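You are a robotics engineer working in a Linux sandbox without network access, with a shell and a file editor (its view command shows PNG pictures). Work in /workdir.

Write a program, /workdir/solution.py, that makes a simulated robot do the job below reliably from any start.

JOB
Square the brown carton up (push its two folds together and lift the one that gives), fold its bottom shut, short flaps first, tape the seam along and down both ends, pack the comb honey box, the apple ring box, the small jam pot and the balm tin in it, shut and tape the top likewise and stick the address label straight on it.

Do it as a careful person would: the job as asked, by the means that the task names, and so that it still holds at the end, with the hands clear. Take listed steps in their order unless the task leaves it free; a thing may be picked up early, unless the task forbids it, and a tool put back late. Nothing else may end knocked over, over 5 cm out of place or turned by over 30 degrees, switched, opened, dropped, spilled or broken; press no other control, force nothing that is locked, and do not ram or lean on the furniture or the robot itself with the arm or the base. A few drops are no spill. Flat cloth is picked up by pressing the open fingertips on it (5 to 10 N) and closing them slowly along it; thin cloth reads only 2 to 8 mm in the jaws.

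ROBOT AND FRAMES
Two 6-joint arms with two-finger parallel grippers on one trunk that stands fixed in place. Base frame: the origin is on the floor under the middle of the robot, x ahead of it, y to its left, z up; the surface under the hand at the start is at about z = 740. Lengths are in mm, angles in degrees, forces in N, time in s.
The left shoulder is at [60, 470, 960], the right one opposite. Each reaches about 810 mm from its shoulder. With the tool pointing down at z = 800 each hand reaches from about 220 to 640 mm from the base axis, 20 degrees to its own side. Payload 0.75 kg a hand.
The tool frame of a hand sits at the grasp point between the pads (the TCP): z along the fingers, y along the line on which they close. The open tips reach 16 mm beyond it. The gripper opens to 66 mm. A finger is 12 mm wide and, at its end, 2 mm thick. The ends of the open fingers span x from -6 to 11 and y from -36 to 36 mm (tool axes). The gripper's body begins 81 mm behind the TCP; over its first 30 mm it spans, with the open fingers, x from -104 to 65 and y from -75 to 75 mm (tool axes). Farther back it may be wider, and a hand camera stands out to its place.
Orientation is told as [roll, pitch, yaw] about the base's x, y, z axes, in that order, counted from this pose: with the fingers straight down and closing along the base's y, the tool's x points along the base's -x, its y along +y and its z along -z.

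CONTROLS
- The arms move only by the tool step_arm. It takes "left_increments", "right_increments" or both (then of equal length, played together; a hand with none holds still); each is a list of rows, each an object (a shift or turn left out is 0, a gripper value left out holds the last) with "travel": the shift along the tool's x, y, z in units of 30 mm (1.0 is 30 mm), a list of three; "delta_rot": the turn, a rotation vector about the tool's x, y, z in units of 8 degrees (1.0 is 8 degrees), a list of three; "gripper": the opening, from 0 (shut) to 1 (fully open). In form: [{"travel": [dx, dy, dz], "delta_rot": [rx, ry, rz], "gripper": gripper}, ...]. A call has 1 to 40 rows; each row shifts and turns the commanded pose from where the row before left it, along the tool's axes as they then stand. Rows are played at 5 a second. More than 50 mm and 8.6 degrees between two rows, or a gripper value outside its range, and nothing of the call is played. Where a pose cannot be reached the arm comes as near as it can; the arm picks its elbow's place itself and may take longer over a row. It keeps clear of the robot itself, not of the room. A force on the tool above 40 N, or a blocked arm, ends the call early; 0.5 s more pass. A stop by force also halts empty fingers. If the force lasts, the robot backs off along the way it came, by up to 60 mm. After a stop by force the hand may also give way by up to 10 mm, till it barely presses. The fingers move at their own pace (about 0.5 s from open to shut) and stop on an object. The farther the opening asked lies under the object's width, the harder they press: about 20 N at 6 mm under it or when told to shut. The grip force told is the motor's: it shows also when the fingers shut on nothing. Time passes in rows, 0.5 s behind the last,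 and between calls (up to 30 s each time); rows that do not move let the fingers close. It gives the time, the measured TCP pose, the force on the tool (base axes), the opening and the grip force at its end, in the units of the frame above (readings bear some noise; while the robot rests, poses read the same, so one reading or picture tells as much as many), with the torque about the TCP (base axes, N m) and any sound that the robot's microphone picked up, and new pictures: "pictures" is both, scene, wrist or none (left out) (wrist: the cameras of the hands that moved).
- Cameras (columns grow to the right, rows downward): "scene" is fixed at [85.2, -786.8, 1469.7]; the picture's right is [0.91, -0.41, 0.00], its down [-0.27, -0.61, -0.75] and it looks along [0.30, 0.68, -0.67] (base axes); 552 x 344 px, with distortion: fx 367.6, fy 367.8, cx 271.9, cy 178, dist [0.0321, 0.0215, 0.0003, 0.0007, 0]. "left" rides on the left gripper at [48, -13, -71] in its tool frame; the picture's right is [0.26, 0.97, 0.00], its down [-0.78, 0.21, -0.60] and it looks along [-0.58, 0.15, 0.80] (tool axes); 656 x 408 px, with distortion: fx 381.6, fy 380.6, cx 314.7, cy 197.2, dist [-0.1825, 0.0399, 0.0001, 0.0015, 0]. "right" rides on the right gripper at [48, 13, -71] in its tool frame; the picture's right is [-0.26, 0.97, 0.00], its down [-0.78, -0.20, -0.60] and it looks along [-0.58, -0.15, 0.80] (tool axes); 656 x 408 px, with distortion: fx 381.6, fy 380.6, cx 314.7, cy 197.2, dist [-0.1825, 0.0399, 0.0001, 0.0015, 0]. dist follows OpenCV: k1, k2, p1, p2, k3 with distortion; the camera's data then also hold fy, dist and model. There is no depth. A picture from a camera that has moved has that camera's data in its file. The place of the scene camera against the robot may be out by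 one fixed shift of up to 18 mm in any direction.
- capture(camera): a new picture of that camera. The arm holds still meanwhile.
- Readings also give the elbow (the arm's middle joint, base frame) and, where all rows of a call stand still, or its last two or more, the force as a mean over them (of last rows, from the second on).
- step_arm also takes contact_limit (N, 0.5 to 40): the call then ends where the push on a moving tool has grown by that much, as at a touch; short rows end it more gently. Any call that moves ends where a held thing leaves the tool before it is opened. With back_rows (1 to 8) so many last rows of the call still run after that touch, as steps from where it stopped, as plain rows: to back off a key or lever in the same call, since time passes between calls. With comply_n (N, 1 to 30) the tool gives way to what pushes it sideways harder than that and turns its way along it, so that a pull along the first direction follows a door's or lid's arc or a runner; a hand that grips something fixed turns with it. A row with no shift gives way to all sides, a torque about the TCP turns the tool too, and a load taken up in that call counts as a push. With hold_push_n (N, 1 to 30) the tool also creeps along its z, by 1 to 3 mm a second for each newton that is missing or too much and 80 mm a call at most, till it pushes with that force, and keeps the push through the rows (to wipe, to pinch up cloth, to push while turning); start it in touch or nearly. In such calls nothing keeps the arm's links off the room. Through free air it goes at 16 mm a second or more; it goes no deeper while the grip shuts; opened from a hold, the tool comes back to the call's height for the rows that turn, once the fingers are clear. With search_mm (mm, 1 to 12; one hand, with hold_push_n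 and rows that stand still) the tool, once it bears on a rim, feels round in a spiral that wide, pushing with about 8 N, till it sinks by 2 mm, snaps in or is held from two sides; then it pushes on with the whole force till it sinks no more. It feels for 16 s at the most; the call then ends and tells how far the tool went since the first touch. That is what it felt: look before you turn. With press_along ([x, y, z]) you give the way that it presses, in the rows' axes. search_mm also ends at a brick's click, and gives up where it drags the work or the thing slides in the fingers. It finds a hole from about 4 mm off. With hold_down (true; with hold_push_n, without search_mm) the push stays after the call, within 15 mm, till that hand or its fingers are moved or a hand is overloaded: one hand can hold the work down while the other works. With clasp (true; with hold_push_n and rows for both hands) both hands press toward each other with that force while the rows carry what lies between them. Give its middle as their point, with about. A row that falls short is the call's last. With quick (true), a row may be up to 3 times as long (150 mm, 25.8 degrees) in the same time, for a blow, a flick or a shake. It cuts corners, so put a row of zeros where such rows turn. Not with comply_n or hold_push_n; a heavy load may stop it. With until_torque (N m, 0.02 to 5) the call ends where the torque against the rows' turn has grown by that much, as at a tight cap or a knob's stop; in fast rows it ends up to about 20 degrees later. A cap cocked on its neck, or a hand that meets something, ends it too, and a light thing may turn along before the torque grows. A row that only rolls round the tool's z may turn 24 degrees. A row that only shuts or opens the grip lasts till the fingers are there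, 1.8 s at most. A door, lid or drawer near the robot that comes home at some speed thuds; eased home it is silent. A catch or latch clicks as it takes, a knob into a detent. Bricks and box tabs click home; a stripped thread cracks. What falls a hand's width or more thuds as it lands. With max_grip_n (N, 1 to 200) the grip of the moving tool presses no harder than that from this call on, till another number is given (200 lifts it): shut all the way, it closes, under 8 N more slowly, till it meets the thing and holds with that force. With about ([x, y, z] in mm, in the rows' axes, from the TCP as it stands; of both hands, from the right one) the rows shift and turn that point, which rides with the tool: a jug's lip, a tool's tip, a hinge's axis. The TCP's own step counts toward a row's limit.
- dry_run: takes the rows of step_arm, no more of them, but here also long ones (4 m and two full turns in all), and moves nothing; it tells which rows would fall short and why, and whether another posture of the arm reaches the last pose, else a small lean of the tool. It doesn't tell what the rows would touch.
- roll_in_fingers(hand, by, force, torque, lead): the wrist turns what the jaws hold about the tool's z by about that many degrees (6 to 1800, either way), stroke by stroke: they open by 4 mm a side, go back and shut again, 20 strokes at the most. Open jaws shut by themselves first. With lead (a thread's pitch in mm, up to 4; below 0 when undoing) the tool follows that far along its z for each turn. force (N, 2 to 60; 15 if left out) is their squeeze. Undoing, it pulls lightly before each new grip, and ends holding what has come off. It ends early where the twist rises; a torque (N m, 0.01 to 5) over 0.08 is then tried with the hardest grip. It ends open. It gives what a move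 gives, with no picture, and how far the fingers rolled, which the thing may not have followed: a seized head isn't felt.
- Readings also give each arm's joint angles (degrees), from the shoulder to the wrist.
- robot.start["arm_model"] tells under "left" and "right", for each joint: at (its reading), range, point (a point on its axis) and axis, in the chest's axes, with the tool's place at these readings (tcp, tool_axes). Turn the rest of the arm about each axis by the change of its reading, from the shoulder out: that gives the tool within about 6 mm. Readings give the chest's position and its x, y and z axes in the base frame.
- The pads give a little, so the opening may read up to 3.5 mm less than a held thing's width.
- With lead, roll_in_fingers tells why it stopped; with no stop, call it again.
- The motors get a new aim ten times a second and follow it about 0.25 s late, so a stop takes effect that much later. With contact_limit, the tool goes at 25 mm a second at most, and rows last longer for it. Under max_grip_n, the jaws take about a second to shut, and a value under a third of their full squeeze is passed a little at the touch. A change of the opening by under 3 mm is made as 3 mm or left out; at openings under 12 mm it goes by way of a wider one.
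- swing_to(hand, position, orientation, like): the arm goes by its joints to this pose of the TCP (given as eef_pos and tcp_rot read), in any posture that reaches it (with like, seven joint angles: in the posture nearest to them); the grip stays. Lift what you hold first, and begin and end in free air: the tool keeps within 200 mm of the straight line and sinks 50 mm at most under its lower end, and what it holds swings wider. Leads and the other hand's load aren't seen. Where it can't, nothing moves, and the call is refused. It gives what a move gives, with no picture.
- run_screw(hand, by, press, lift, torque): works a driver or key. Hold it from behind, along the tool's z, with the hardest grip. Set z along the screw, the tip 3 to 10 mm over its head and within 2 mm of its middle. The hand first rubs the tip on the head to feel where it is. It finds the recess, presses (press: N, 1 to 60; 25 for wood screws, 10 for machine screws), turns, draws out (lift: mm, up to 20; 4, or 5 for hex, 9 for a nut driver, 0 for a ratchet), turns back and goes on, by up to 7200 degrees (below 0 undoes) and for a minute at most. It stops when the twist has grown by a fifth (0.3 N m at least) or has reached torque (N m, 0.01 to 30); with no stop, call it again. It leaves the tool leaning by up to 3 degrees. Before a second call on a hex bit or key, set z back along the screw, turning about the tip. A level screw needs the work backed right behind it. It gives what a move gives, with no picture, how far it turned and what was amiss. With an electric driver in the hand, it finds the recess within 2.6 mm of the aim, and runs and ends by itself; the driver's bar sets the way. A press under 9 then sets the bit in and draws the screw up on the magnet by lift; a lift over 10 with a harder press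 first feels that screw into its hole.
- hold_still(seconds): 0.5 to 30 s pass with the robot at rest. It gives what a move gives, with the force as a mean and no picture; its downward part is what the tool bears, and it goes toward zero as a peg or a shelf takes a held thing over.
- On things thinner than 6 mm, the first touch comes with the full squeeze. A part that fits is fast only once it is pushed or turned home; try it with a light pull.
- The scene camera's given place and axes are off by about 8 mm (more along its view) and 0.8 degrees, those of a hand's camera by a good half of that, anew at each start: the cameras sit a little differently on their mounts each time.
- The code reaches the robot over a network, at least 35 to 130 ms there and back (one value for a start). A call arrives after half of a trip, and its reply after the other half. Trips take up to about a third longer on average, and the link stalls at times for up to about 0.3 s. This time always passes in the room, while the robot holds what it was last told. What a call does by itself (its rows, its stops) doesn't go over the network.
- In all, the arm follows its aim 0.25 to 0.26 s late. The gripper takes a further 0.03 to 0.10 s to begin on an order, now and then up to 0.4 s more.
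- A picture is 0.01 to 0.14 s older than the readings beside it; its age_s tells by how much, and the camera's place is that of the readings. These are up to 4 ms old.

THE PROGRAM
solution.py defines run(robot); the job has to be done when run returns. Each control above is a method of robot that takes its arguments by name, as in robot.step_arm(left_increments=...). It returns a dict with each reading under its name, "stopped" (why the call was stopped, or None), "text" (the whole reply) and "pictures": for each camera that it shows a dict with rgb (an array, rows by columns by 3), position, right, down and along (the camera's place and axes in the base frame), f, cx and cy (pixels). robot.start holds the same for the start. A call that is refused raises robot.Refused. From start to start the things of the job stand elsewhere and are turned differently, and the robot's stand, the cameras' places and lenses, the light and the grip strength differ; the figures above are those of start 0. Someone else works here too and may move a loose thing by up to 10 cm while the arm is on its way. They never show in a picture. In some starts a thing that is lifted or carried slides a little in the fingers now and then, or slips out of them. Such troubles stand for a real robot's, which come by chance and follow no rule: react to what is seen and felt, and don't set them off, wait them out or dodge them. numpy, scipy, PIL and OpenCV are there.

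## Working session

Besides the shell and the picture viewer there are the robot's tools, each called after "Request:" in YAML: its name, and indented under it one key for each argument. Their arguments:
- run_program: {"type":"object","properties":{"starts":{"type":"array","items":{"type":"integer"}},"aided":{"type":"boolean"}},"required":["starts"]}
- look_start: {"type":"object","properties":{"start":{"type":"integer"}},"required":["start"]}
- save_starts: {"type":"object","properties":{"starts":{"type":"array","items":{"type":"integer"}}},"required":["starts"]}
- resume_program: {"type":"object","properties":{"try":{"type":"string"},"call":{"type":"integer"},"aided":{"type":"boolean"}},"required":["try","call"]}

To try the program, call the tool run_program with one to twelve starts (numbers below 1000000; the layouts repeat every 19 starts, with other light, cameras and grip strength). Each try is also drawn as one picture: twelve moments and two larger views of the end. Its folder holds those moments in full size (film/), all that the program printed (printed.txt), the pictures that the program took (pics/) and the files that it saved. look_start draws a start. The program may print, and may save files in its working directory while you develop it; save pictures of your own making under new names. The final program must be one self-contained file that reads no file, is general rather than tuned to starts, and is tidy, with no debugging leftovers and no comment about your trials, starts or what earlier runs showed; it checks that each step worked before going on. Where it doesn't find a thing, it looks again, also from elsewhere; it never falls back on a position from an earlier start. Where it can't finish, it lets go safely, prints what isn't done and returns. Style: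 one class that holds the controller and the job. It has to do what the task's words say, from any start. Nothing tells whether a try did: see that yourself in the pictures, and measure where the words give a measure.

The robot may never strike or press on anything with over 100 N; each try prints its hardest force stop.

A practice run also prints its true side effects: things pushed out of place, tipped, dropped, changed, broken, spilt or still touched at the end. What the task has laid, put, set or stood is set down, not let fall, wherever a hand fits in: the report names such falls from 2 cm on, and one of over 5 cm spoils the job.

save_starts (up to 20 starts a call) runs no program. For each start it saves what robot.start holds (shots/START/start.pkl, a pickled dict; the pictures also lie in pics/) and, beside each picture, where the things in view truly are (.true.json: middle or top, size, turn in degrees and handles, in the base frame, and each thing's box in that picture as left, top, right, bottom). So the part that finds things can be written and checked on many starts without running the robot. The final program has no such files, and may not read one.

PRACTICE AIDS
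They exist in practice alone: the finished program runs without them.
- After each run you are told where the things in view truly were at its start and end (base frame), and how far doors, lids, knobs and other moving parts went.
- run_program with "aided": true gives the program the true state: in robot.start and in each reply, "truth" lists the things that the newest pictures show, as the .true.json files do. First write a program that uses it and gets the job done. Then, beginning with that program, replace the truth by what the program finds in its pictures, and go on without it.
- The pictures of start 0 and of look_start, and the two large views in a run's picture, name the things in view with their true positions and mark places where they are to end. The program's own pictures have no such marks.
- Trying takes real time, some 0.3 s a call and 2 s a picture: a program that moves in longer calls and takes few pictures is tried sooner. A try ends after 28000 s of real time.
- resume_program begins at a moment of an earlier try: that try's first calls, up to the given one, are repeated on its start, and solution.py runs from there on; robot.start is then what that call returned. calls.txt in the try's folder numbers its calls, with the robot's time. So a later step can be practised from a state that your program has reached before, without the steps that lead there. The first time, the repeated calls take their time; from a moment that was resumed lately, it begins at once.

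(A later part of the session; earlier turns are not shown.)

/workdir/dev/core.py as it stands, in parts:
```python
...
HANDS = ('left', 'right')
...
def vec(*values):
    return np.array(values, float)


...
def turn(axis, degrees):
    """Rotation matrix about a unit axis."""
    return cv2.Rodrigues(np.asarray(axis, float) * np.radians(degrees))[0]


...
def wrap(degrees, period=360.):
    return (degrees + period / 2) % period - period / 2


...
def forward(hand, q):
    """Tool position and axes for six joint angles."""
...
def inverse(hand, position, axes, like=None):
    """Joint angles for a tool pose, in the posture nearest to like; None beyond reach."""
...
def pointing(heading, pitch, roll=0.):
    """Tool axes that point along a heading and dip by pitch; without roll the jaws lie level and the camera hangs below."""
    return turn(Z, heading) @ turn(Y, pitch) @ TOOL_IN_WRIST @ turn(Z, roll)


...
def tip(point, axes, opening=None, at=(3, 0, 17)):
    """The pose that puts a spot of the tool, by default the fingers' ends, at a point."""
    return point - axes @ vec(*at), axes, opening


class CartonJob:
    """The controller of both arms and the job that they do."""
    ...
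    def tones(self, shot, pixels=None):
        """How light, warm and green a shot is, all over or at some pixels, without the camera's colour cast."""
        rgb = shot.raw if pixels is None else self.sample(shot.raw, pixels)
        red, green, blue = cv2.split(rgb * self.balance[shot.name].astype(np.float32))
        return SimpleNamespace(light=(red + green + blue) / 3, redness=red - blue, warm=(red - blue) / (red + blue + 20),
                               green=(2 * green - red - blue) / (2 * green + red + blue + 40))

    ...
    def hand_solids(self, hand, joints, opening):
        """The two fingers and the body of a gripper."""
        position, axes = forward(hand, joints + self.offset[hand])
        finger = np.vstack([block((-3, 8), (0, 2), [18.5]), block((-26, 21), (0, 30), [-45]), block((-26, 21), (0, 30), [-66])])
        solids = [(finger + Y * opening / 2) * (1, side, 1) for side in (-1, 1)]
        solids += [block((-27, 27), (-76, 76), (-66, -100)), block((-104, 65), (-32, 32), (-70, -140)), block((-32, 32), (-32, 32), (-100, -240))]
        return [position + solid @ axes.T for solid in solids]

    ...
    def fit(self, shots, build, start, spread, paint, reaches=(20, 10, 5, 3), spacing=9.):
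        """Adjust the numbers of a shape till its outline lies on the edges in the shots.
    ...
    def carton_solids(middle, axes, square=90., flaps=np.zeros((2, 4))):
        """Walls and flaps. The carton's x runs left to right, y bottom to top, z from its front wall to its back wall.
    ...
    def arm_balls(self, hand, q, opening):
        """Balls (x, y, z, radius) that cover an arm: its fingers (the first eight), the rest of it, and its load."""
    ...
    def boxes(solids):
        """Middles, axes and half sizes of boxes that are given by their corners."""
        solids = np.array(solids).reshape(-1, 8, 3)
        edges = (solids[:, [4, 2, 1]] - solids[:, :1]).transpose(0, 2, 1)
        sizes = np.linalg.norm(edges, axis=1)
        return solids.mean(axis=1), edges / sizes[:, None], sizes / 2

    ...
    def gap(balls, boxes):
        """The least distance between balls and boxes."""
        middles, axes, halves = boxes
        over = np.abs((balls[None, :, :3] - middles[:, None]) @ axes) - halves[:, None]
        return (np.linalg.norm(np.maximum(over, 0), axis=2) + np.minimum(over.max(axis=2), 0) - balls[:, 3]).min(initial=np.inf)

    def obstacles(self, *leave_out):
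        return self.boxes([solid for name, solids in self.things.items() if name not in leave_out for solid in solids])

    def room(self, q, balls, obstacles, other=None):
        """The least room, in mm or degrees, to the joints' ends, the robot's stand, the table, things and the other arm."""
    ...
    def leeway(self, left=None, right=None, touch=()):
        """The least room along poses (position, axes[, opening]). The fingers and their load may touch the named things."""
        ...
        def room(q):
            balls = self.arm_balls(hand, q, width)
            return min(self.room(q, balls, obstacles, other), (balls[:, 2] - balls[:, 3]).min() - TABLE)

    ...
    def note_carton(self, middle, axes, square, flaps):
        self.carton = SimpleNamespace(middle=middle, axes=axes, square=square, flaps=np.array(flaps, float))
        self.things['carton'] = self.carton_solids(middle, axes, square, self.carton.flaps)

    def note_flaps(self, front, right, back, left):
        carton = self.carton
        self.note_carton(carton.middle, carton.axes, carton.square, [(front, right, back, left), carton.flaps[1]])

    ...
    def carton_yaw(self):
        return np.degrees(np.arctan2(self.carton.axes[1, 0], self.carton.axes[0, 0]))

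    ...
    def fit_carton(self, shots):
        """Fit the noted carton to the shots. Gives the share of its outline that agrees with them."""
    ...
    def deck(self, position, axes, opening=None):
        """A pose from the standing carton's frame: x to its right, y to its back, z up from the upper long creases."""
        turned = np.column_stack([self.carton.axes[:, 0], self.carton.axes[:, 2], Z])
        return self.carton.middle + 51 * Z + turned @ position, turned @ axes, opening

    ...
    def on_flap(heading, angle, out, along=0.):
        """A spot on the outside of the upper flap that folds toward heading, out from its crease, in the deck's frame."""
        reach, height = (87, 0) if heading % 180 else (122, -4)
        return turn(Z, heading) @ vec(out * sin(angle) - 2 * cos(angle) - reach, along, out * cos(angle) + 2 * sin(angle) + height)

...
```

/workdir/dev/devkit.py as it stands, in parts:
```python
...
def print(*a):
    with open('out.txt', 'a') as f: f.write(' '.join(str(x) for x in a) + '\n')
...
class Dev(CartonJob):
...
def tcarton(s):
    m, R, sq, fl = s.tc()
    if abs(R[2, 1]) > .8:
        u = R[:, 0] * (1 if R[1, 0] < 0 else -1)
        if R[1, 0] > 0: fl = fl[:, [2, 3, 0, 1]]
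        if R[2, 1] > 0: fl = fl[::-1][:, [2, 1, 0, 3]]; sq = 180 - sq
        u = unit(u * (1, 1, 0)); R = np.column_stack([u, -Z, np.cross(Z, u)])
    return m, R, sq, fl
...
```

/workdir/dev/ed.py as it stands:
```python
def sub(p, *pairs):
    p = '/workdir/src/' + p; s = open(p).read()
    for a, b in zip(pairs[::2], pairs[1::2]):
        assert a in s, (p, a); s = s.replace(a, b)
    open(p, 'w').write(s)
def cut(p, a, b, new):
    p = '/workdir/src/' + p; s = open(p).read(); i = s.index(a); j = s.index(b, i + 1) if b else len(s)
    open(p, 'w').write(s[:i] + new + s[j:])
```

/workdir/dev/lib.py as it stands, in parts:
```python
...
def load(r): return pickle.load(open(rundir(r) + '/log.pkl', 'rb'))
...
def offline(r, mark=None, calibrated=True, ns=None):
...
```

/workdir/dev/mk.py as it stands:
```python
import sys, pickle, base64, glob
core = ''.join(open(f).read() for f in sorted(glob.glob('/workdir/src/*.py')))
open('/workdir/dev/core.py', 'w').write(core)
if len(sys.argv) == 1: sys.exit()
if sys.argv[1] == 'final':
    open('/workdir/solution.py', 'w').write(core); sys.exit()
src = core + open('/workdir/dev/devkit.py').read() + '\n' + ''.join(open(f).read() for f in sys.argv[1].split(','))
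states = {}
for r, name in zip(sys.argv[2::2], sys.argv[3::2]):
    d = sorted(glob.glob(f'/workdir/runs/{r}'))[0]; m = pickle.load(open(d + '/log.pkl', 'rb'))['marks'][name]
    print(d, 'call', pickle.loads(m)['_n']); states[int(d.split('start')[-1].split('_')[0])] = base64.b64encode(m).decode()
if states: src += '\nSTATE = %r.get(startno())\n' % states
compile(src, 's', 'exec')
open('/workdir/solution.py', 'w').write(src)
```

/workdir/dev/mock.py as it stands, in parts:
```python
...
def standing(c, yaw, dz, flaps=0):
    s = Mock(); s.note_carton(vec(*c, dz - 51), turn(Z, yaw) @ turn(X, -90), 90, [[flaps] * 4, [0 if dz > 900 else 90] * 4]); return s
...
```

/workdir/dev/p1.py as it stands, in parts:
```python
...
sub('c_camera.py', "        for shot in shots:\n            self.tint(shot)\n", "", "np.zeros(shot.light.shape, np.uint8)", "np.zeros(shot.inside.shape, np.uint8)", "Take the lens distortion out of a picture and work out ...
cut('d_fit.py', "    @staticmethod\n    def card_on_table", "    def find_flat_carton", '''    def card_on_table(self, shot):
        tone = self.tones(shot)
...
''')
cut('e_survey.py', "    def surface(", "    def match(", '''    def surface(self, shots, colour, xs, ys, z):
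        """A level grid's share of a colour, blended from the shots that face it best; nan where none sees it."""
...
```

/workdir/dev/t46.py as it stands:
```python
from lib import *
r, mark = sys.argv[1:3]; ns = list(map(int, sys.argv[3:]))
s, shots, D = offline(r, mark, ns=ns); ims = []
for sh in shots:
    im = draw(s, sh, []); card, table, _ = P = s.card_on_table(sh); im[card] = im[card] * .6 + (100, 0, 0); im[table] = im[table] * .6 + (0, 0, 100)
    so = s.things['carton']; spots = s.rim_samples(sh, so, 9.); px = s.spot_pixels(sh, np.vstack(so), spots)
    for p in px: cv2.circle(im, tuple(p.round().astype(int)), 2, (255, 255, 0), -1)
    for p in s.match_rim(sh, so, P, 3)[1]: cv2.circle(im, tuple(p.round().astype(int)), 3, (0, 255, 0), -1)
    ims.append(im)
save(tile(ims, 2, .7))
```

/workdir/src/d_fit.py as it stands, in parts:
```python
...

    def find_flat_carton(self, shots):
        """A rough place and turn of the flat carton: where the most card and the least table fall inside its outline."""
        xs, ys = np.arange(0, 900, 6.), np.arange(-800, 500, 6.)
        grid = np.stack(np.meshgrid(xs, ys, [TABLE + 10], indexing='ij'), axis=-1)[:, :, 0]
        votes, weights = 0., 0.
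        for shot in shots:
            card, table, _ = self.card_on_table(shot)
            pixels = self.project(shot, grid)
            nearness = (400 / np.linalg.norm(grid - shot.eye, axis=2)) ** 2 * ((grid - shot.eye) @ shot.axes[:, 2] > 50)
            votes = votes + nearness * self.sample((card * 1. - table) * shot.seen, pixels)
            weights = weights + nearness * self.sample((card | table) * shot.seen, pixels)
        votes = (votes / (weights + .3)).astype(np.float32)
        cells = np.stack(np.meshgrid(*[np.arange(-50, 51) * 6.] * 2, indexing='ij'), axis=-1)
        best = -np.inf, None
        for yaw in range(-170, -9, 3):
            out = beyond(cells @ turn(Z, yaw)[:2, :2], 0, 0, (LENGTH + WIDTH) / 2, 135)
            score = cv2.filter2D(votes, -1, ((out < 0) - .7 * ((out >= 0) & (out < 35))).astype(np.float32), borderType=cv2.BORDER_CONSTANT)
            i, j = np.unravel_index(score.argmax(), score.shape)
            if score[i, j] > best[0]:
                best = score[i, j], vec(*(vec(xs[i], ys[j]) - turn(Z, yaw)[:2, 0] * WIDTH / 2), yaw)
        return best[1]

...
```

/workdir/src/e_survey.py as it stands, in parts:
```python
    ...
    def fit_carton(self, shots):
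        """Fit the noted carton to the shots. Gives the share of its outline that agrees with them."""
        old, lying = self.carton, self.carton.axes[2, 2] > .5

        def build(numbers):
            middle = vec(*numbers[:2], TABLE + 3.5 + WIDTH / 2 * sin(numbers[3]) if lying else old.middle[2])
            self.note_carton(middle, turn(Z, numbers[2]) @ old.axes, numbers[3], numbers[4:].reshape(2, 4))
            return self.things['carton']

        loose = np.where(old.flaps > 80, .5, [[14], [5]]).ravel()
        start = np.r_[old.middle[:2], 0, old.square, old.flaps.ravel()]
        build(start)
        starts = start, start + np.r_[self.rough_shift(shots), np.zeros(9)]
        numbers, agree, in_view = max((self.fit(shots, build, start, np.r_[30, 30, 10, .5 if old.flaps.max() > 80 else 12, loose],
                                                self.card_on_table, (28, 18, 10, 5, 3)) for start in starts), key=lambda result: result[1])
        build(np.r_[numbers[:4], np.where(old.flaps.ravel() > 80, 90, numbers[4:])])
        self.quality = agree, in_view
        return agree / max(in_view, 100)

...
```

View /workdir/v/m.png

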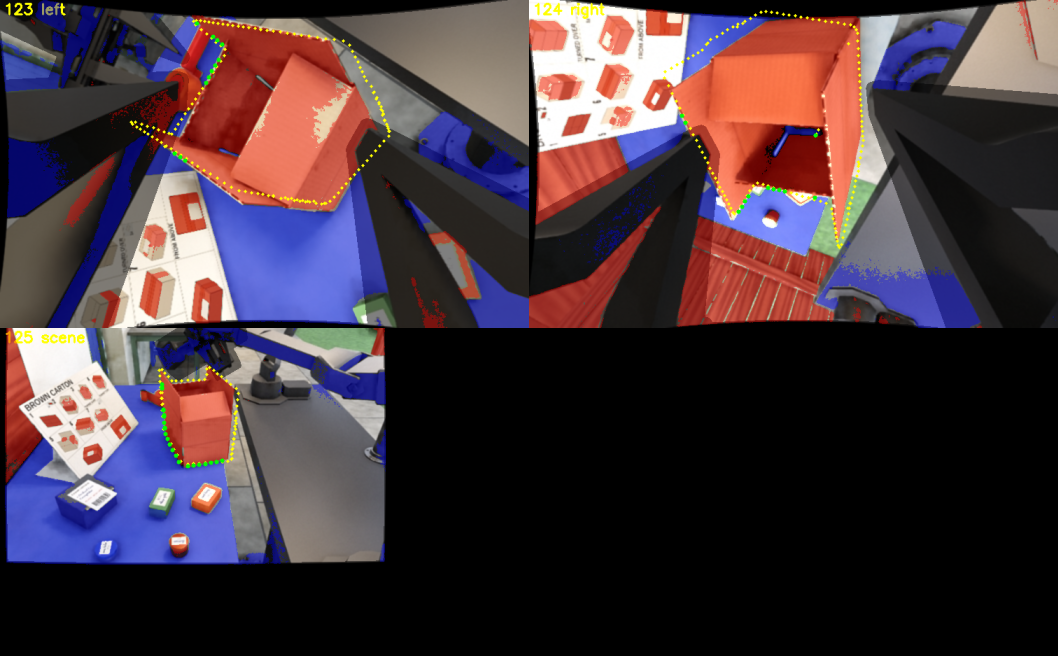

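```bash
cd /workdir/dev; cat > t47.py <<'E'
from lib import *
src = open('devkit.py').read(); ns = dict(globals()); exec(src, ns); Dev = ns['Dev']; tcarton = ns['tcarton']
def truth_of(s, D, T):
    d = Dev.__new__(Dev); d.robot = SimpleNamespace(T=T); st = pickle.loads(D['marks']['find_things']); d.gyaw, d.gauge = st['gyaw'], st['gauge']; return tcarton(d)
def paint(s):
    def f(shot):
        t = s.tones(shot); return (t.warm > .11) & (t.warm < .55), t.warm < .07, 200 * t.warm
    return f
if __name__ == '__main__':
  for r in sys.argv[1:]:
    s, shots, D = offline(r, 'find_things'); print(r, D['offset']['left'], D['offset']['right'], D['mount_error']['scene'])
    last = {}
    for sh in shots:
        if sh.n < 75 and '7' in r[-1] or sh.n < 40: continue
        T = next(x.T for x in shots if x.n >= sh.n and x.name == 'scene') if any(x.n >= sh.n and x.name == 'scene' for x in shots) else sh.T
        m, R, sq, fl = truth_of(s, D, T); so = s.carton_solids(m, R, sq, fl); eye, axes = sh.eye, sh.axes
        def build(v): sh.eye = eye + v[:3]; return so
        v, a, n = s.fit([sh], build, np.zeros(3), [20] * 3, paint(s), (28, 18, 10, 5, 3))
        if n > 40: print(sh.n, sh.name[0], -v.round().astype(int), a, n, end=' | ')
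    print()
E
python3 t47.py 056_start7 056_start11
```

```text
056_start7 [-0.9  0.1 -0.3  2.6 -0.1 -1.8] [ 0.   0.3 -0.4 -0.1 -0.1  0.9] [-2.4 -6.5 11.3 -1.1 -0.1 -0.3]
77 l [1 1 1] 107 119 | 78 r [ 0  1 -1] 83 93 | 79 s [2 4 0] 58 60 | 91 l [ 0 -2 -4] 80 95 | 92 s [ 2 -6 -8] 51 64 | 92 r [1 3 0] 52 67 | 94 l [ 0 -1 -3] 83 96 | 95 s [ 2 -6 -8] 54 66 | 95 r [ 1  2 -2] 71 73 | 97 l [ 0 -1 -2] 78 97 | 98 s [ 2 -5 -7] 52 67 | 98 r [ 1  2 -2] 72 75 | 102 l [-2  9 -6] 7 119 | 103 r [ 2  3 -3] 112 133 | 104 s [ 2 -5 -6] 66 74 | 108 l [-2 -4 -3] 79 114 | 109 s [ 3 -1 -3] 53 68 | 109 r [ 3  4 -4] 63 65 | 111 l [-1 -2 -4] 92 109 | 112 s [ 2 -5 -7] 58 70 | 112 r [ 1  4 -4] 60 64 | 115 l [-1 -2 -5] 101 118 | 116 r [ 2  4 -2] 120 144 | 117 s [ 2 -4 -6] 68 77 | 123 l [ 1 -2 -4] 83 107 | 124 r [ 2  3 -3] 122 144 | 125 s [  1 -11 -10] 53 67 | 144 r [ 2  2 -2] 111 125 | 145 s [ 2 -2 -4] 41 59 | 145 l [-1  1 -2] 70 90 | 
056_start11 [-0.6  0.4 -0.2  1.1  2.7  0.1] [ 0.1  0.3 -0.1  0.2  1.  -1.1] [  0.4 -15.   -3.   -0.    0.3   0. ]
42 l [-2  1  1] 82 126 | 43 r [-2  1 -2] 66 107 | 44 s [-1 -1 -1] 52 76 | 56 l [ 0 -3 -3] 94 107 | 57 s [ 0 -1 -1] 47 65 | 57 r [-1  0 -1] 43 61 | 59 l [ 0 -3 -4] 88 102 | 60 s [ 2 -5 -5] 49 65 | 60 r [-1  1 -1] 43 66 | 62 l [ 1 -3 -4] 88 106 | 63 s [ 2 -5 -5] 50 68 | 63 r [-1  1 -2] 50 69 | 67 l [ 10 -11  -4] 4 121 | 68 r [ 1  1 -4] 100 127 | 69 s [ 2 -4 -4] 52 70 | 73 l [ 0 -3 -4] 96 126 | 74 s [ 1 -2  0] 45 52 | 74 r [ 1  2 -2] 42 43 | 76 l [ 0 -2 -4] 96 123 | 77 s [-1 -2  0] 45 53 | 77 r [-1 -1 -1] 57 59 | 80 l [ 0 -3 -4] 107 130 | 81 r [ 0  1 -3] 102 135 | 82 s [ 2 -5 -4] 51 68 | 88 l [ 0 -2 -7] 95 117 | 89 r [ 0  1 -1] 114 144 | 90 s [ 4 -7 -9] 56 71 | 113 r [-1  0 -2] 76 99 | 114 s [ 1 -5 -4] 36 50 | 
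```

```bash
cd /workdir/dev; cat > t48.py <<'E'
from t47 import *
def P(s, kind):
    def f(shot):
        t = s.tones(shot); return (t.warm > .11) & (t.warm < .55), t.warm < .07, (200 * t.warm if kind else t.redness)
    return f
for r, groups in (('056_start7', [(77, 78, 79), (91, 92), (102, 103, 104), (115, 116, 117), (123, 124, 125), (144, 145)]), ('056_start11', [(42, 43, 44), (67, 68, 69), (88, 89, 90), (113, 114)])):
    s, shots, D = offline(r, 'find_things')
    for g in groups:
        S = [x for x in shots if x.n in g]; m, R, sq, fl = truth_of(s, D, S[-1].T); o = f'{g} '
        for kind in (0, 1):
          for hyp in ([fl] + ([[[90] * 4, fl[1]], [[10, 60, 10, 60], fl[1]]] if g[0] in (144, 113) else [])):
            s.card_on_table = P(s, kind); s.note_carton(m + (8, -7, 0), turn(Z, 4) @ R, sq, np.where(np.array(hyp) > 80, 90, hyp)); q = s.fit_carton(S); c = s.carton
            o += f"| {np.r_[(c.middle - m)[:2], wrap(s.carton_yaw() - np.degrees(np.arctan2(R[1, 0], R[0, 0]))), c.square - sq].round().astype(int)} {s.quality[0]}/{q:.2f}" + (str(c.flaps[0].round().astype(int)) if g[0] in (144, 113) else '')
        print(' '.join(o.split()))
E
python3 t48.py; rm -f ../v/m.png; python3 t46.py 056_start11 shut_flaps 67 113 114 68
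```

```text
(77, 78, 79) | [1 1 0 0] 245/0.91| [1 1 0 0] 250/0.92
(91, 92) | [2 2 0 0] 200/0.89| [1 2 0 0] 194/0.86
(102, 103, 104) | [ 2 2 -1 0] 187/0.57| [2 3 0 0] 183/0.56
(115, 116, 117) | [2 2 0 0] 290/0.85| [2 3 0 0] 280/0.83
(123, 124, 125) | [1 1 0 0] 270/0.82| [0 0 0 0] 272/0.78
(144, 145) | [1 1 0 0] 162/0.59[90 90 90 90]| [1 1 0 0] 162/0.59[90 90 90 90]| [2 3 0 0] 103/0.56[10 60 -1 60]| [1 2 0 0] 155/0.58[90 90 90 90]| [1 2 0 0] 155/0.58[90 90 90 90]| [2 3 0 0] 96/0.52[10 60 0 60]
(42, 43, 44) | [-1 0 0 0] 210/0.70| [-1 0 0 0] 197/0.66
(67, 68, 69) | [-1 -1 0 0] 155/0.49| [ 0 -2 0 1] 144/0.48
(88, 89, 90) | [-1 -1 0 1] 268/0.81| [ 0 -1 0 1] 249/0.71
(113, 114) | [-1 0 0 0] 143/0.77[ 9 90 1 69]| [-2 -2 0 0] 93/0.58[90 90 90 90]| [-1 -3 0 2] 148/0.67[ 9 60 1 62]| [ 0 -1 0 0] 137/0.75[ 9 90 2 69]| [-1 -1 0 0] 97/0.62[90 90 90 90]| [-1 -2 0 1] 141/0.64[ 9 60 1 61]
```

View /workdir/v/m.png

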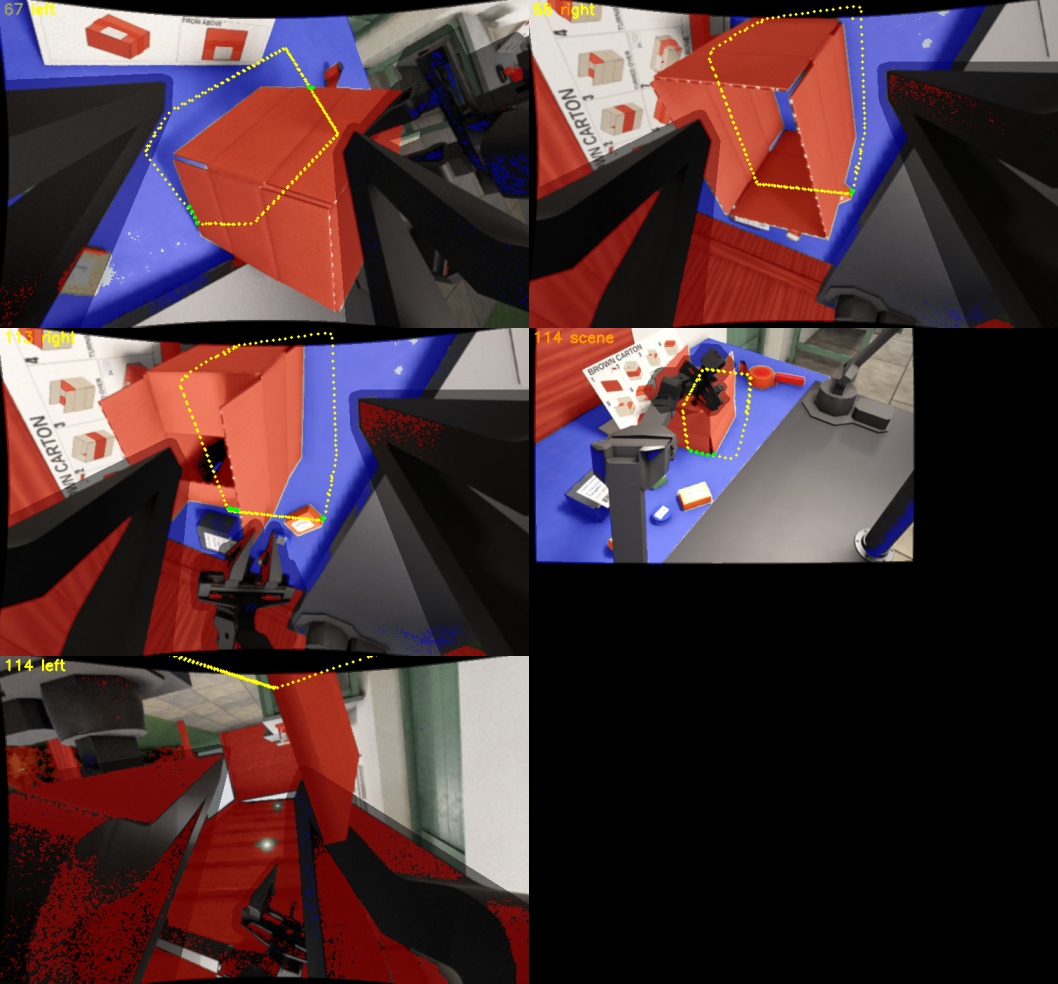

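```bash
cd /workdir/dev; python3 - <<'E'
from ed import *
sub('d_fit.py', '''    def find_flat_carton''', '''    def card_on_anything(self, shot):
        tone = self.tones(shot)
        return (tone.warm > .11) & (tone.warm < .55), tone.warm < .07, tone.redness

    def find_flat_carton''')
sub('e_survey.py', "self.card_on_table, (28, 18", "self.card_on_anything, (28, 18")
E
python3 mk.py; cat > t49.py <<'E'
from t47 import *
r, mark, a, b = sys.argv[1:5]; D = load(r); s = CartonJob.__new__(CartonJob); s.__dict__.update(pickle.loads(D['marks'][mark])); 
c = s.carton
if len(sys.argv) > 5: m, R, sq, fl = truth_of(s, D, D['log'][int(sys.argv[5]) - D['log'][0]['n']]['T']); s.note_carton(m, R, sq, fl)
p0, R0, _ = s.deck(vec(0, 0, 0), np.eye(3))
for l in D['log']:
    if int(a) <= l['n'] <= int(b) and 'goal' in l:
        o = ''
        for h in l['tracks']:
            q = rq(l['rep'], h); p, R = forward(h, q + l['offset'][h]); g, G = forward(h, l['tracks'][h][-1] + l['offset'][h]); e = p + R @ vec(3, 0, 17); ge = g + G @ vec(3, 0, 17)
            o += f" {h[0]} {((e - p0) @ R0).round().astype(int)} e{((e - ge) @ R0).round().astype(int)} F{(vec(*l['rep'][h + '_ft_force']) @ R0).round().astype(int)}"
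        print(l['n'], ' '.join(o.split()).replace('[ ', '['))
E
python3 t49.py 056_start11 crease_short_flaps 91 112 90; grep -E "#(90|10[0-9]|11[0-4]) |shut_flaps" ../runs/056_start11/out.txt | cut -c1-170; python3 t49.py 056_start7 crease_short_flaps 126 143 125
```

```text
91 l [-78 34 113] e[2 1 -2] F[-16 -4 -5]
92 r [81 -102 131] e[0 -1 2] F[2 -9 -6]
93 l [-78 30 43] e[2 -3 -2] F[3 1 4] r [81 -100 60] e[0 0 1] F[-1 2 4]
94 l [-71 32 16] e[7 -1 24] F[12 3 19] r [60 -100 4] e[-1 0 3] F[2 2 6]
95 r [60 -103 -1] e[-1 1 3] F[3 -4 3]
96 r [65 -89 3] e[4 3 10] F[6 -13 12]
97 r [66 -84 13] e[5 7 18] F[8 -13 20]
98 l [-60 -55 93] e[0 -1 -1] F[2 1 3]
99 l [-60 -53 90] e[1 0 32] F[-9 0 17]
100 r [61 -4 102] e[0 -1 1] F[-1 12 4]
103 l [-56 -45 100] e[5 -5 103] F[-4 -1 0]
104 l [-87 -55 85] e[11 -2 101] F[5 2 35]
105 r [61 90 129] e[2 0 -1] F[1 2 4]
106 r [61 90 99] e[2 0 -2] F[1 3 2]
107 r [59 29 54] e[0 1 -3] F[2 10 -3]
108 r [60 14 33] e[2 7 31] F[-2 -10 37]
111 l [-71 -20 71] e[6 -18 97] F[-2 -1 2]
112 r [67 14 93] e[1 1 -2] F[-1 0 -4]
#90 carton [373. -206.] y-68.6 sq89 [-1 50 -1 47] q(222, 340) err[0 -1 0 0 0] true[-2 49 -2 48 1 0 0 0]
  shut_flaps room 2 [-22, 0]
#103 358s L[311 -152 1030] e[-2 -1 1] F[-2 3 0] g0 STOP stopped in row 11 (left hand): the force on the tool passed its limit at 40 N (the readings are from after the
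#111 379s L[327 -131 1008] e[-1 0 1] F[-2 2 2] g28 STOP stopped in row 10 (left hand): the force on the tool passed its limit at 43 N (the readings are from after the
== shut_flaps #112 381s
#114 carton [442. -188.] y-76.0 sq89 [90 90 90 90] q(90, 157) err[-2 -2 0 0 -2] true[9 83 -1 67 -6 1 0 -1]
    s.show = ''; s.quiet = True; s.crutch = True; marked('lay_gun_ready', 'open_up', 'crease_short_flaps', 'shut_flaps', 'take_gun', 'start_tape', 'lay_down', 'take_label
126 l [-81 35 114] e[1 1 -1] F[-11 -3 -1]
127 r [79 -100 128] e[-1 0 -1] F[2 -7 -5]
128 l [-82 33 47] e[-1 -1 2] F[-8 -2 0] r [77 -100 59] e[-3 0 0] F[0 1 4]
129 l [-73 38 15] e[5 4 23] F[7 5 18] r [58 -98 9] e[-2 1 9] F[3 0 20]
130 r [57 -102 -1] e[-3 2 2] F[2 2 7]
131 r [63 -88 0] e[3 4 7] F[10 -14 9]
132 r [64 -83 14] e[4 7 19] F[8 -15 24]
133 l [-60 -50 97] e[1 2 3] F[7 2 0]
134 l [-59 -49 81] e[2 3 23] F[6 3 12]
135 r [58 -3 98] e[-2 -1 -2] F[-2 12 3]
136 l [-60 -32 13] e[2 7 15] F[-2 2 11]
137 l [-95 -51 5] e[4 1 21] F[8 3 4]
138 r [56 90 127] e[-1 -1 -3] F[0 1 3]
139 r [56 89 99] e[-1 -1 -2] F[1 1 3]
140 r [57 29 65] e[0 0 9] F[3 8 5]
141 r [58 10 14] e[1 2 12] F[-1 -9 20]
142 l [-71 1 4] e[7 2 29] F[-5 0 13]
143 r [57 7 90] e[0 -1 -2] F[0 -2 -5]
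```

```bash
cd /workdir; ls runs | sed -n '1,200p' | grep -E "^0(3[6-9]|4|5[0-4])" | tr '\n' ' '; grep -l "shut" runs/04*/out.txt runs/05[0-4]*/out.txt 2>/dev/null; for r in 041 042 043 044 045 046; do echo $r $(grep -h "^==" runs/${r}_*/out.txt | tr '\n' ' '); done
```

```text
036_start10 036_start11 036_start12 036_start13 036_start14 036_start15 036_start16 036_start17 036_start18 037_start14 037_start18 038_start18 039_start18 040_start18 041_start18 042_start18 043_start18 044_start18 045_start18 046_start18 047_start18 048_start18 049_start18 050_start18 051_start18 052_start18 053_start18 054_start18 runs/040_start18/out.txt
runs/045_start18/out.txt
runs/046_start18/out.txt
runs/047_start18/out.txt
runs/048_start18/out.txt
041
042 == mark laid at call 116 == mark over at call 127 == mark end at call 131
043 == mark over at call 127
044 == mark packed at call 269
045 == mark crease_short_flaps at call 275 == mark shut_flaps at call 294 == mark start_tape at call 312
046 == mark shut at call 314
```

```bash
cd /workdir; sed -n 1,60p runs/048_start18/out.txt | cut -c1-150 | head -42; echo; grep -B32 "shut" runs/040_start18/out.txt | cut -c1-130 | tail -30
```

```text
#276 684s L[359 -168 974] e[3 0 -2] F[0 -2 -5] g40 R[408 -255 973] e[0 -3 -3] F[0 1 -6] g40
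   carton [ 385. -209.  793.] yaw -69.6 sq 89.1 flaps(f r b l) [[1, 49, 0, 45], [90, 90, 90, 90]]
  shut_flaps room 2 [-22, 0] 0.4s
#285 700s R[327 -292 855] e[-1 -1 4] F[-13 -8 11] g12 STOP in row 7 (right hand): the held thing left the tool;
== mark shut_flaps at call 297
#298 732s L[362 -132 858] e[5 -9 30] F[-3 4 14] g28 R[419 -277 942] e[1 -1 1] F[10 1 -5] g0
   carton [ 376. -202.  792.] yaw -68.3 sq 89.0 flaps(f r b l) [[90, 90, 90, 90], [90, 90, 90, 90]]
  start_tape room 13 [20] 0.1s
#309 757s L[363 -133 859] e[5 -9 30] F[-1 1 13] g28
    roller [156.   2. -43.] tcp in gun [-53. -18.  -8.] turn [ 0. -1. -1.] F [ 6.  6. -4.] M [0.08, 0.01, -0.25] e [ 1. -0. -1.] n 309 
   carton [ 376. -202.  792.] yaw -68.3 v [-0.0, 0.0, 1.0] sq 91.0 flaps(f r b l) [[90, 90, 90, 90], [90, 90, 90, 90]]
#311 762s L[363 -133 859] e[5 -9 30] F[0 1 14] g28
    roller [137.   1. -10.] tcp in gun [-53. -18.  -8.] turn [-1. -1. -2.] F [  2.  -2. -10.] M [-0.19, -0.1, 0.23] e [ 2. -5.  0.] n 311 
   carton [ 376. -202.  792.] yaw -68.3 v [-0.0, 0.0, 1.0] sq 91.0 flaps(f r b l) [[90, 90, 90, 90], [90, 90, 90, 90]]
#313 769s L[363 -133 859] e[5 -9 30] F[-1 1 14] g28
    roller [ 8. -0. 13.] tcp in gun [-52. -19.  -8.] turn [-0.  2. -1.] F [-2. -6.  1.] M [-0.11, -0.22, 0.28] e [ 3.  0. 11.] n 313 
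   carton [ 376. -203.  792.] yaw -68.4 v [-0.0, 0.0, 1.0] sq 91.0 flaps(f r b l) [[90, 90, 90, 90], [90, 90, 90, 90]]
== mark start_tape at call 314
  end_tape room 6 [49] 0.3s
#317 778s L[421 -103 857] e[4 -4 23] F[0 4 16] g0
    roller [ 7. -0. 13.] tcp in gun [-52. -19.  -8.] turn [-0.  1. -1.] F [ 1. -4.  2.] M [-0.02, -0.17, 0.22] e [ 2.  1. 11.] n 317 
   carton [ 376. -203.  792.] yaw -68.4 v [-0.0, 0.0, 1.0] sq 91.0 flaps(f r b l) [[90, 90, 90, 90], [90, 90, 90, 90]]
#321 792s L[422 -103 856] e[4 -4 22] F[-2 4 15] g0
    roller [-136.   -8.  -70.] tcp in gun [-53. -19.  -9.] turn [0. 1. 4.] F [-2.  4.  0.] M [0.69, 0.29, -0.32] e [-4.  5.  0.] n 321 
   carton [ 376. -203.  792.] yaw -68.3 v [0.0, -0.0, 1.0] sq 91.0 flaps(f r b l) [[90, 90, 90, 90], [90, 90, 90, 90]]
== mark end_tape at call 323
#326 802s L[408 -79 871] e[0 -1 2] F[-5 5 0] g0 STOP stopped in row 3 (left hand): the force on the tool passed its limit at 40 N (the readings are fr
#335 825s L[408 -79 873] e[1 -1 4] F[-1 1 0] g0 R[382 -354 1126] e[-1 -1 1] F[1 0 -4] g50
   carton [ 366. -172.  792.] yaw -62.9 sq 89.0 flaps(f r b l) [[90, 90, 90, 90], [90, 90, 90, 90]]
== mark closed at call 335
#337 830s R[461 -409 885] e[1 1 0] F[2 1 3] g66
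#339 833s L[318 13 909] e[-2 0 0] F[5 -9 -2] g66
== mark end at call 339

#106 282s L[329 202 1097] e[-2 3 0] F[3 -3 0] g0 R[338 -657 854] e[0 -3 0] F[0 1 -6] g50
   carton [ 398. -212.  876.] yaw -74.4 sq 90.9 flaps(f r b l) [[90, 90, 90, 90], [0, 0, 0, 0]]
#113 299s L[364 -82 900] e[2 3 -5] F[0 8 -5] g66
open [ 400. -218.  876.] tilt 0 [(array([364., -82., 900.]), array([-0.,  8., -5.])), (array([ 436., -352.,  902.]), array([ 12., 
#114 300s L[364 -82 900] e[2 2 -4] F[-1 9 -5] g66
open [ 400. -218.  876.] tilt 0 [(array([364., -82., 900.]), array([-1.,  9., -5.])), (array([ 436., -353.,  902.]), array([ 12., 
#117 304s L[353 -48 875] e[1 -1 0] F[5 -8 -5] g66 R[443 -379 874] e[-1 -1 -1] F[-10 2 2] g66
   carton [ 400. -216.  876.] yaw -75.7 sq 90.9 flaps(f r b l) [[90, 90, 90, 90], [0, 0, 1, 0]]
#122 311s L[370 -84 900] e[3 3 -5] F[-1 8 -6] g0
shut [ 400. -221.  876.] tilt 0 [(array([370., -84., 900.]), array([-1.,  8., -6.])), (array([ 435., -356.,  905.]), array([  5., 
#123 312s L[370 -84 900] e[3 3 -5] F[-1 8 -6] g0
shut [ 400. -221.  876.] tilt 0 [(array([370., -84., 900.]), array([-1.,  8., -6.])), (array([ 435., -356.,  905.]), array([  4., 
```

```bash
cd /workdir/dev; cat > t50.py <<'E'
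from t47 import *
def pts(so, n=5):
    so = np.array(so); out = [so]
    for i in range(len(so)):
        for j in range(i): out.append(np.linspace(so[i], so[j], 24))
    return np.vstack(out)
def near(s, h, q, opening, lim=8):
    names = [f'{w}{p}' for w in ('front', 'right', 'back', 'left') for p in ('wall', 'flap', 'low')]; o = []
    for pn, so in zip(('f-', 'f+', 'rail', 'box', 'wrist'), s.hand_solids(h, q, opening)):
        P = pts(so)
        for n, c in zip(names, s.things['carton']):
            g = s.gap(np.c_[P, np.zeros(len(P))], s.boxes([c]))
            if g < lim: o.append(f'{pn}/{n}={g:.0f}')
    return ' '.join(o)
if __name__ == '__main__':
    r = sys.argv[1]; D = load(r); s = CartonJob.__new__(CartonJob); s.__dict__.update(pickle.loads(D['marks']['crease_short_flaps'])); L = {l['n']: l for l in D['log']}
    m, R, sq, fl = truth_of(s, D, L[int(sys.argv[2])]['T'])
    for a in sys.argv[3:]:
        n, *f = map(int, a.split(',')); s.note_carton(m, R, sq, [f, [0] * 4]); l = L[n]
        for h in HANDS: print(n, h, near(s, h, rq(l['rep'], h), l['rep'][h + '_grip_width']))
E
python3 t50.py 056_start11 90 94,0,90,0,70 96,5,90,0,70 97,25,90,0,70
```

```text
94 left f-/leftflap=-2 f+/backflap=3 f+/leftflap=-2 rail/backflap=1 box/backflap=3
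94 right f-/rightflap=-2 rail/frontflap=2 box/frontflap=6
96 left f-/leftflap=-2 f+/backflap=-2 f+/leftflap=-2 rail/backflap=-0 box/backflap=0
96 right f-/frontwall=3 f-/frontflap=4 f-/rightflap=-1 f+/frontflap=-2
97 left f-/leftflap=-2 f+/backflap=-2 f+/leftflap=-2 rail/backflap=3 box/backflap=5
97 right f-/rightflap=-2 f+/frontflap=-2
```

```bash
cd /workdir/dev; cat > t51.py <<'E'
from t50 import *
from mock import standing
for skew in (-27, -22, -17, -12, -7, 7, 17):
    o = f'{skew}: '
    for along in (35, 20, 5, -10):
        g = []
        for ang, front in ((45, 0), (70, 0), (90, 0), (90, 25), (90, 48)):
            s = standing((375, -203), -69, 927); s.note_flaps(front, 90, 0, 120)
            p, R, _ = s.deck(*tip(s.on_flap(0, ang, np.interp(ang, (50, 90), (55, 40)), along), pointing(skew, 42), 0, (8, 0, 17))); q = inverse('left', p, R)
            P = pts(np.vstack([x for x in s.hand_solids('left', q, 0)[:1]])); P = np.vstack([pts(x) for x in s.hand_solids('left', q, 0)]); P = np.c_[P, np.zeros(len(P))]
            g.append([s.gap(P, s.boxes([s.things['carton'][i]])) for i in (1, 7)])
        g = np.min(g, 0); o += f' a{along}: front {g[0]:.0f} back {g[1]:.0f} |'
    print(o, q.round())
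E
python3 t51.py
```

```text
-27:  a35: front 40 back -2 | a20: front 28 back -2 | a5: front 13 back -2 | a-10: front -1 back -2 | [ 57.  41.  63.  43.  44. -62.]
-22:  a35: front 35 back -2 | a20: front 25 back -1 | a5: front 10 back 0 | a-10: front -2 back -2 | [ 58.  39.  66.  40.  39. -57.]
-17:  a35: front 31 back -2 | a20: front 22 back -2 | a5: front 8 back -0 | a-10: front -2 back 3 | [ 59.  38.  69.  37.  34. -50.]
-12:  a35: front 26 back -1 | a20: front 19 back 0 | a5: front 5 back -2 | a-10: front -2 back 9 | [ 61.  36.  71.  31.  30. -42.]
-7:  a35: front 19 back -0 | a20: front 12 back -2 | a5: front 2 back -1 | a-10: front -2 back 14 | [ 62.  36.  72.  24.  27. -31.]
7:  a35: front 4 back 10 | a20: front 1 back 11 | a5: front -2 back 15 | a-10: front -2 back 27 | [66. 35. 74. -8. 24. 10.]
17:  a35: front -1 back 19 | a20: front -1 back 23 | a5: front -2 back 29 | a-10: front -2 back 40 | [ 69.  36.  72. -28.  28.  37.]
```

```bash
cd /workdir/dev; cat > t51.py <<'E'
from t50 import *
from mock import standing
res = []
S = {(dz, f): standing((375, -203), -69, dz) for dz in (927, 844) for f in (0, 25, 50)}
for (dz, f), s in S.items(): s.note_flaps(f, 90, 0, 120)
for skew, pitch, along, out in itertools.product((-14, -7, 0, 7), (30, 36, 42), (15, 25, 35), (30, 40)):
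    g = []; qs = []
    for dz, ang, front in ((927, 45, 0), (927, 70, 0), (927, 90, 0), (927, 90, 25), (927, 90, 50), (844, 90, 0)):
        s = S[dz, front]
        p, R, _ = s.deck(*tip(s.on_flap(0, ang, np.interp(ang, (50, 90), (out + 12, out)), along), pointing(skew, pitch), 0, (8, 0, 17))); q = inverse('left', p, R); qs.append(s.leeway(left=(p, R, 0), touch=['carton']) if 0 else s.room(q, s.arm_balls('left', q, 0), s.obstacles('carton')))
        P = np.vstack([pts(x) for x in s.hand_solids('left', q, 0)]); P = np.c_[P, np.zeros(len(P))]
        g.append([s.gap(P, s.boxes([s.things['carton'][i]])) for i in (1, 7)])
    g = np.min(g, 0); res.append((min(*g, min(qs) + 8), skew, pitch, along, out, g.round(), np.round(qs[2::3])))
for r in sorted(res, key=lambda r: -r[0])[:8]: print(r[1:])
E
python3 t51.py
```

```text
(-7, 30, 35, 30, array([34., 16.]), array([8., 9.]))
(-7, 30, 25, 30, array([25., 19.]), array([7., 8.]))
(-7, 30, 15, 30, array([16., 17.]), array([6., 7.]))
(-7, 36, 35, 30, array([32., 12.]), array([11.,  6.]))
(0, 42, 35, 30, array([16., 12.]), array([14.,  4.]))
(-14, 30, 35, 30, array([39., 12.]), array([16., 16.]))
(-14, 30, 25, 30, array([30., 12.]), array([15., 15.]))
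(-7, 36, 25, 30, array([22., 11.]), array([10.,  5.]))
```

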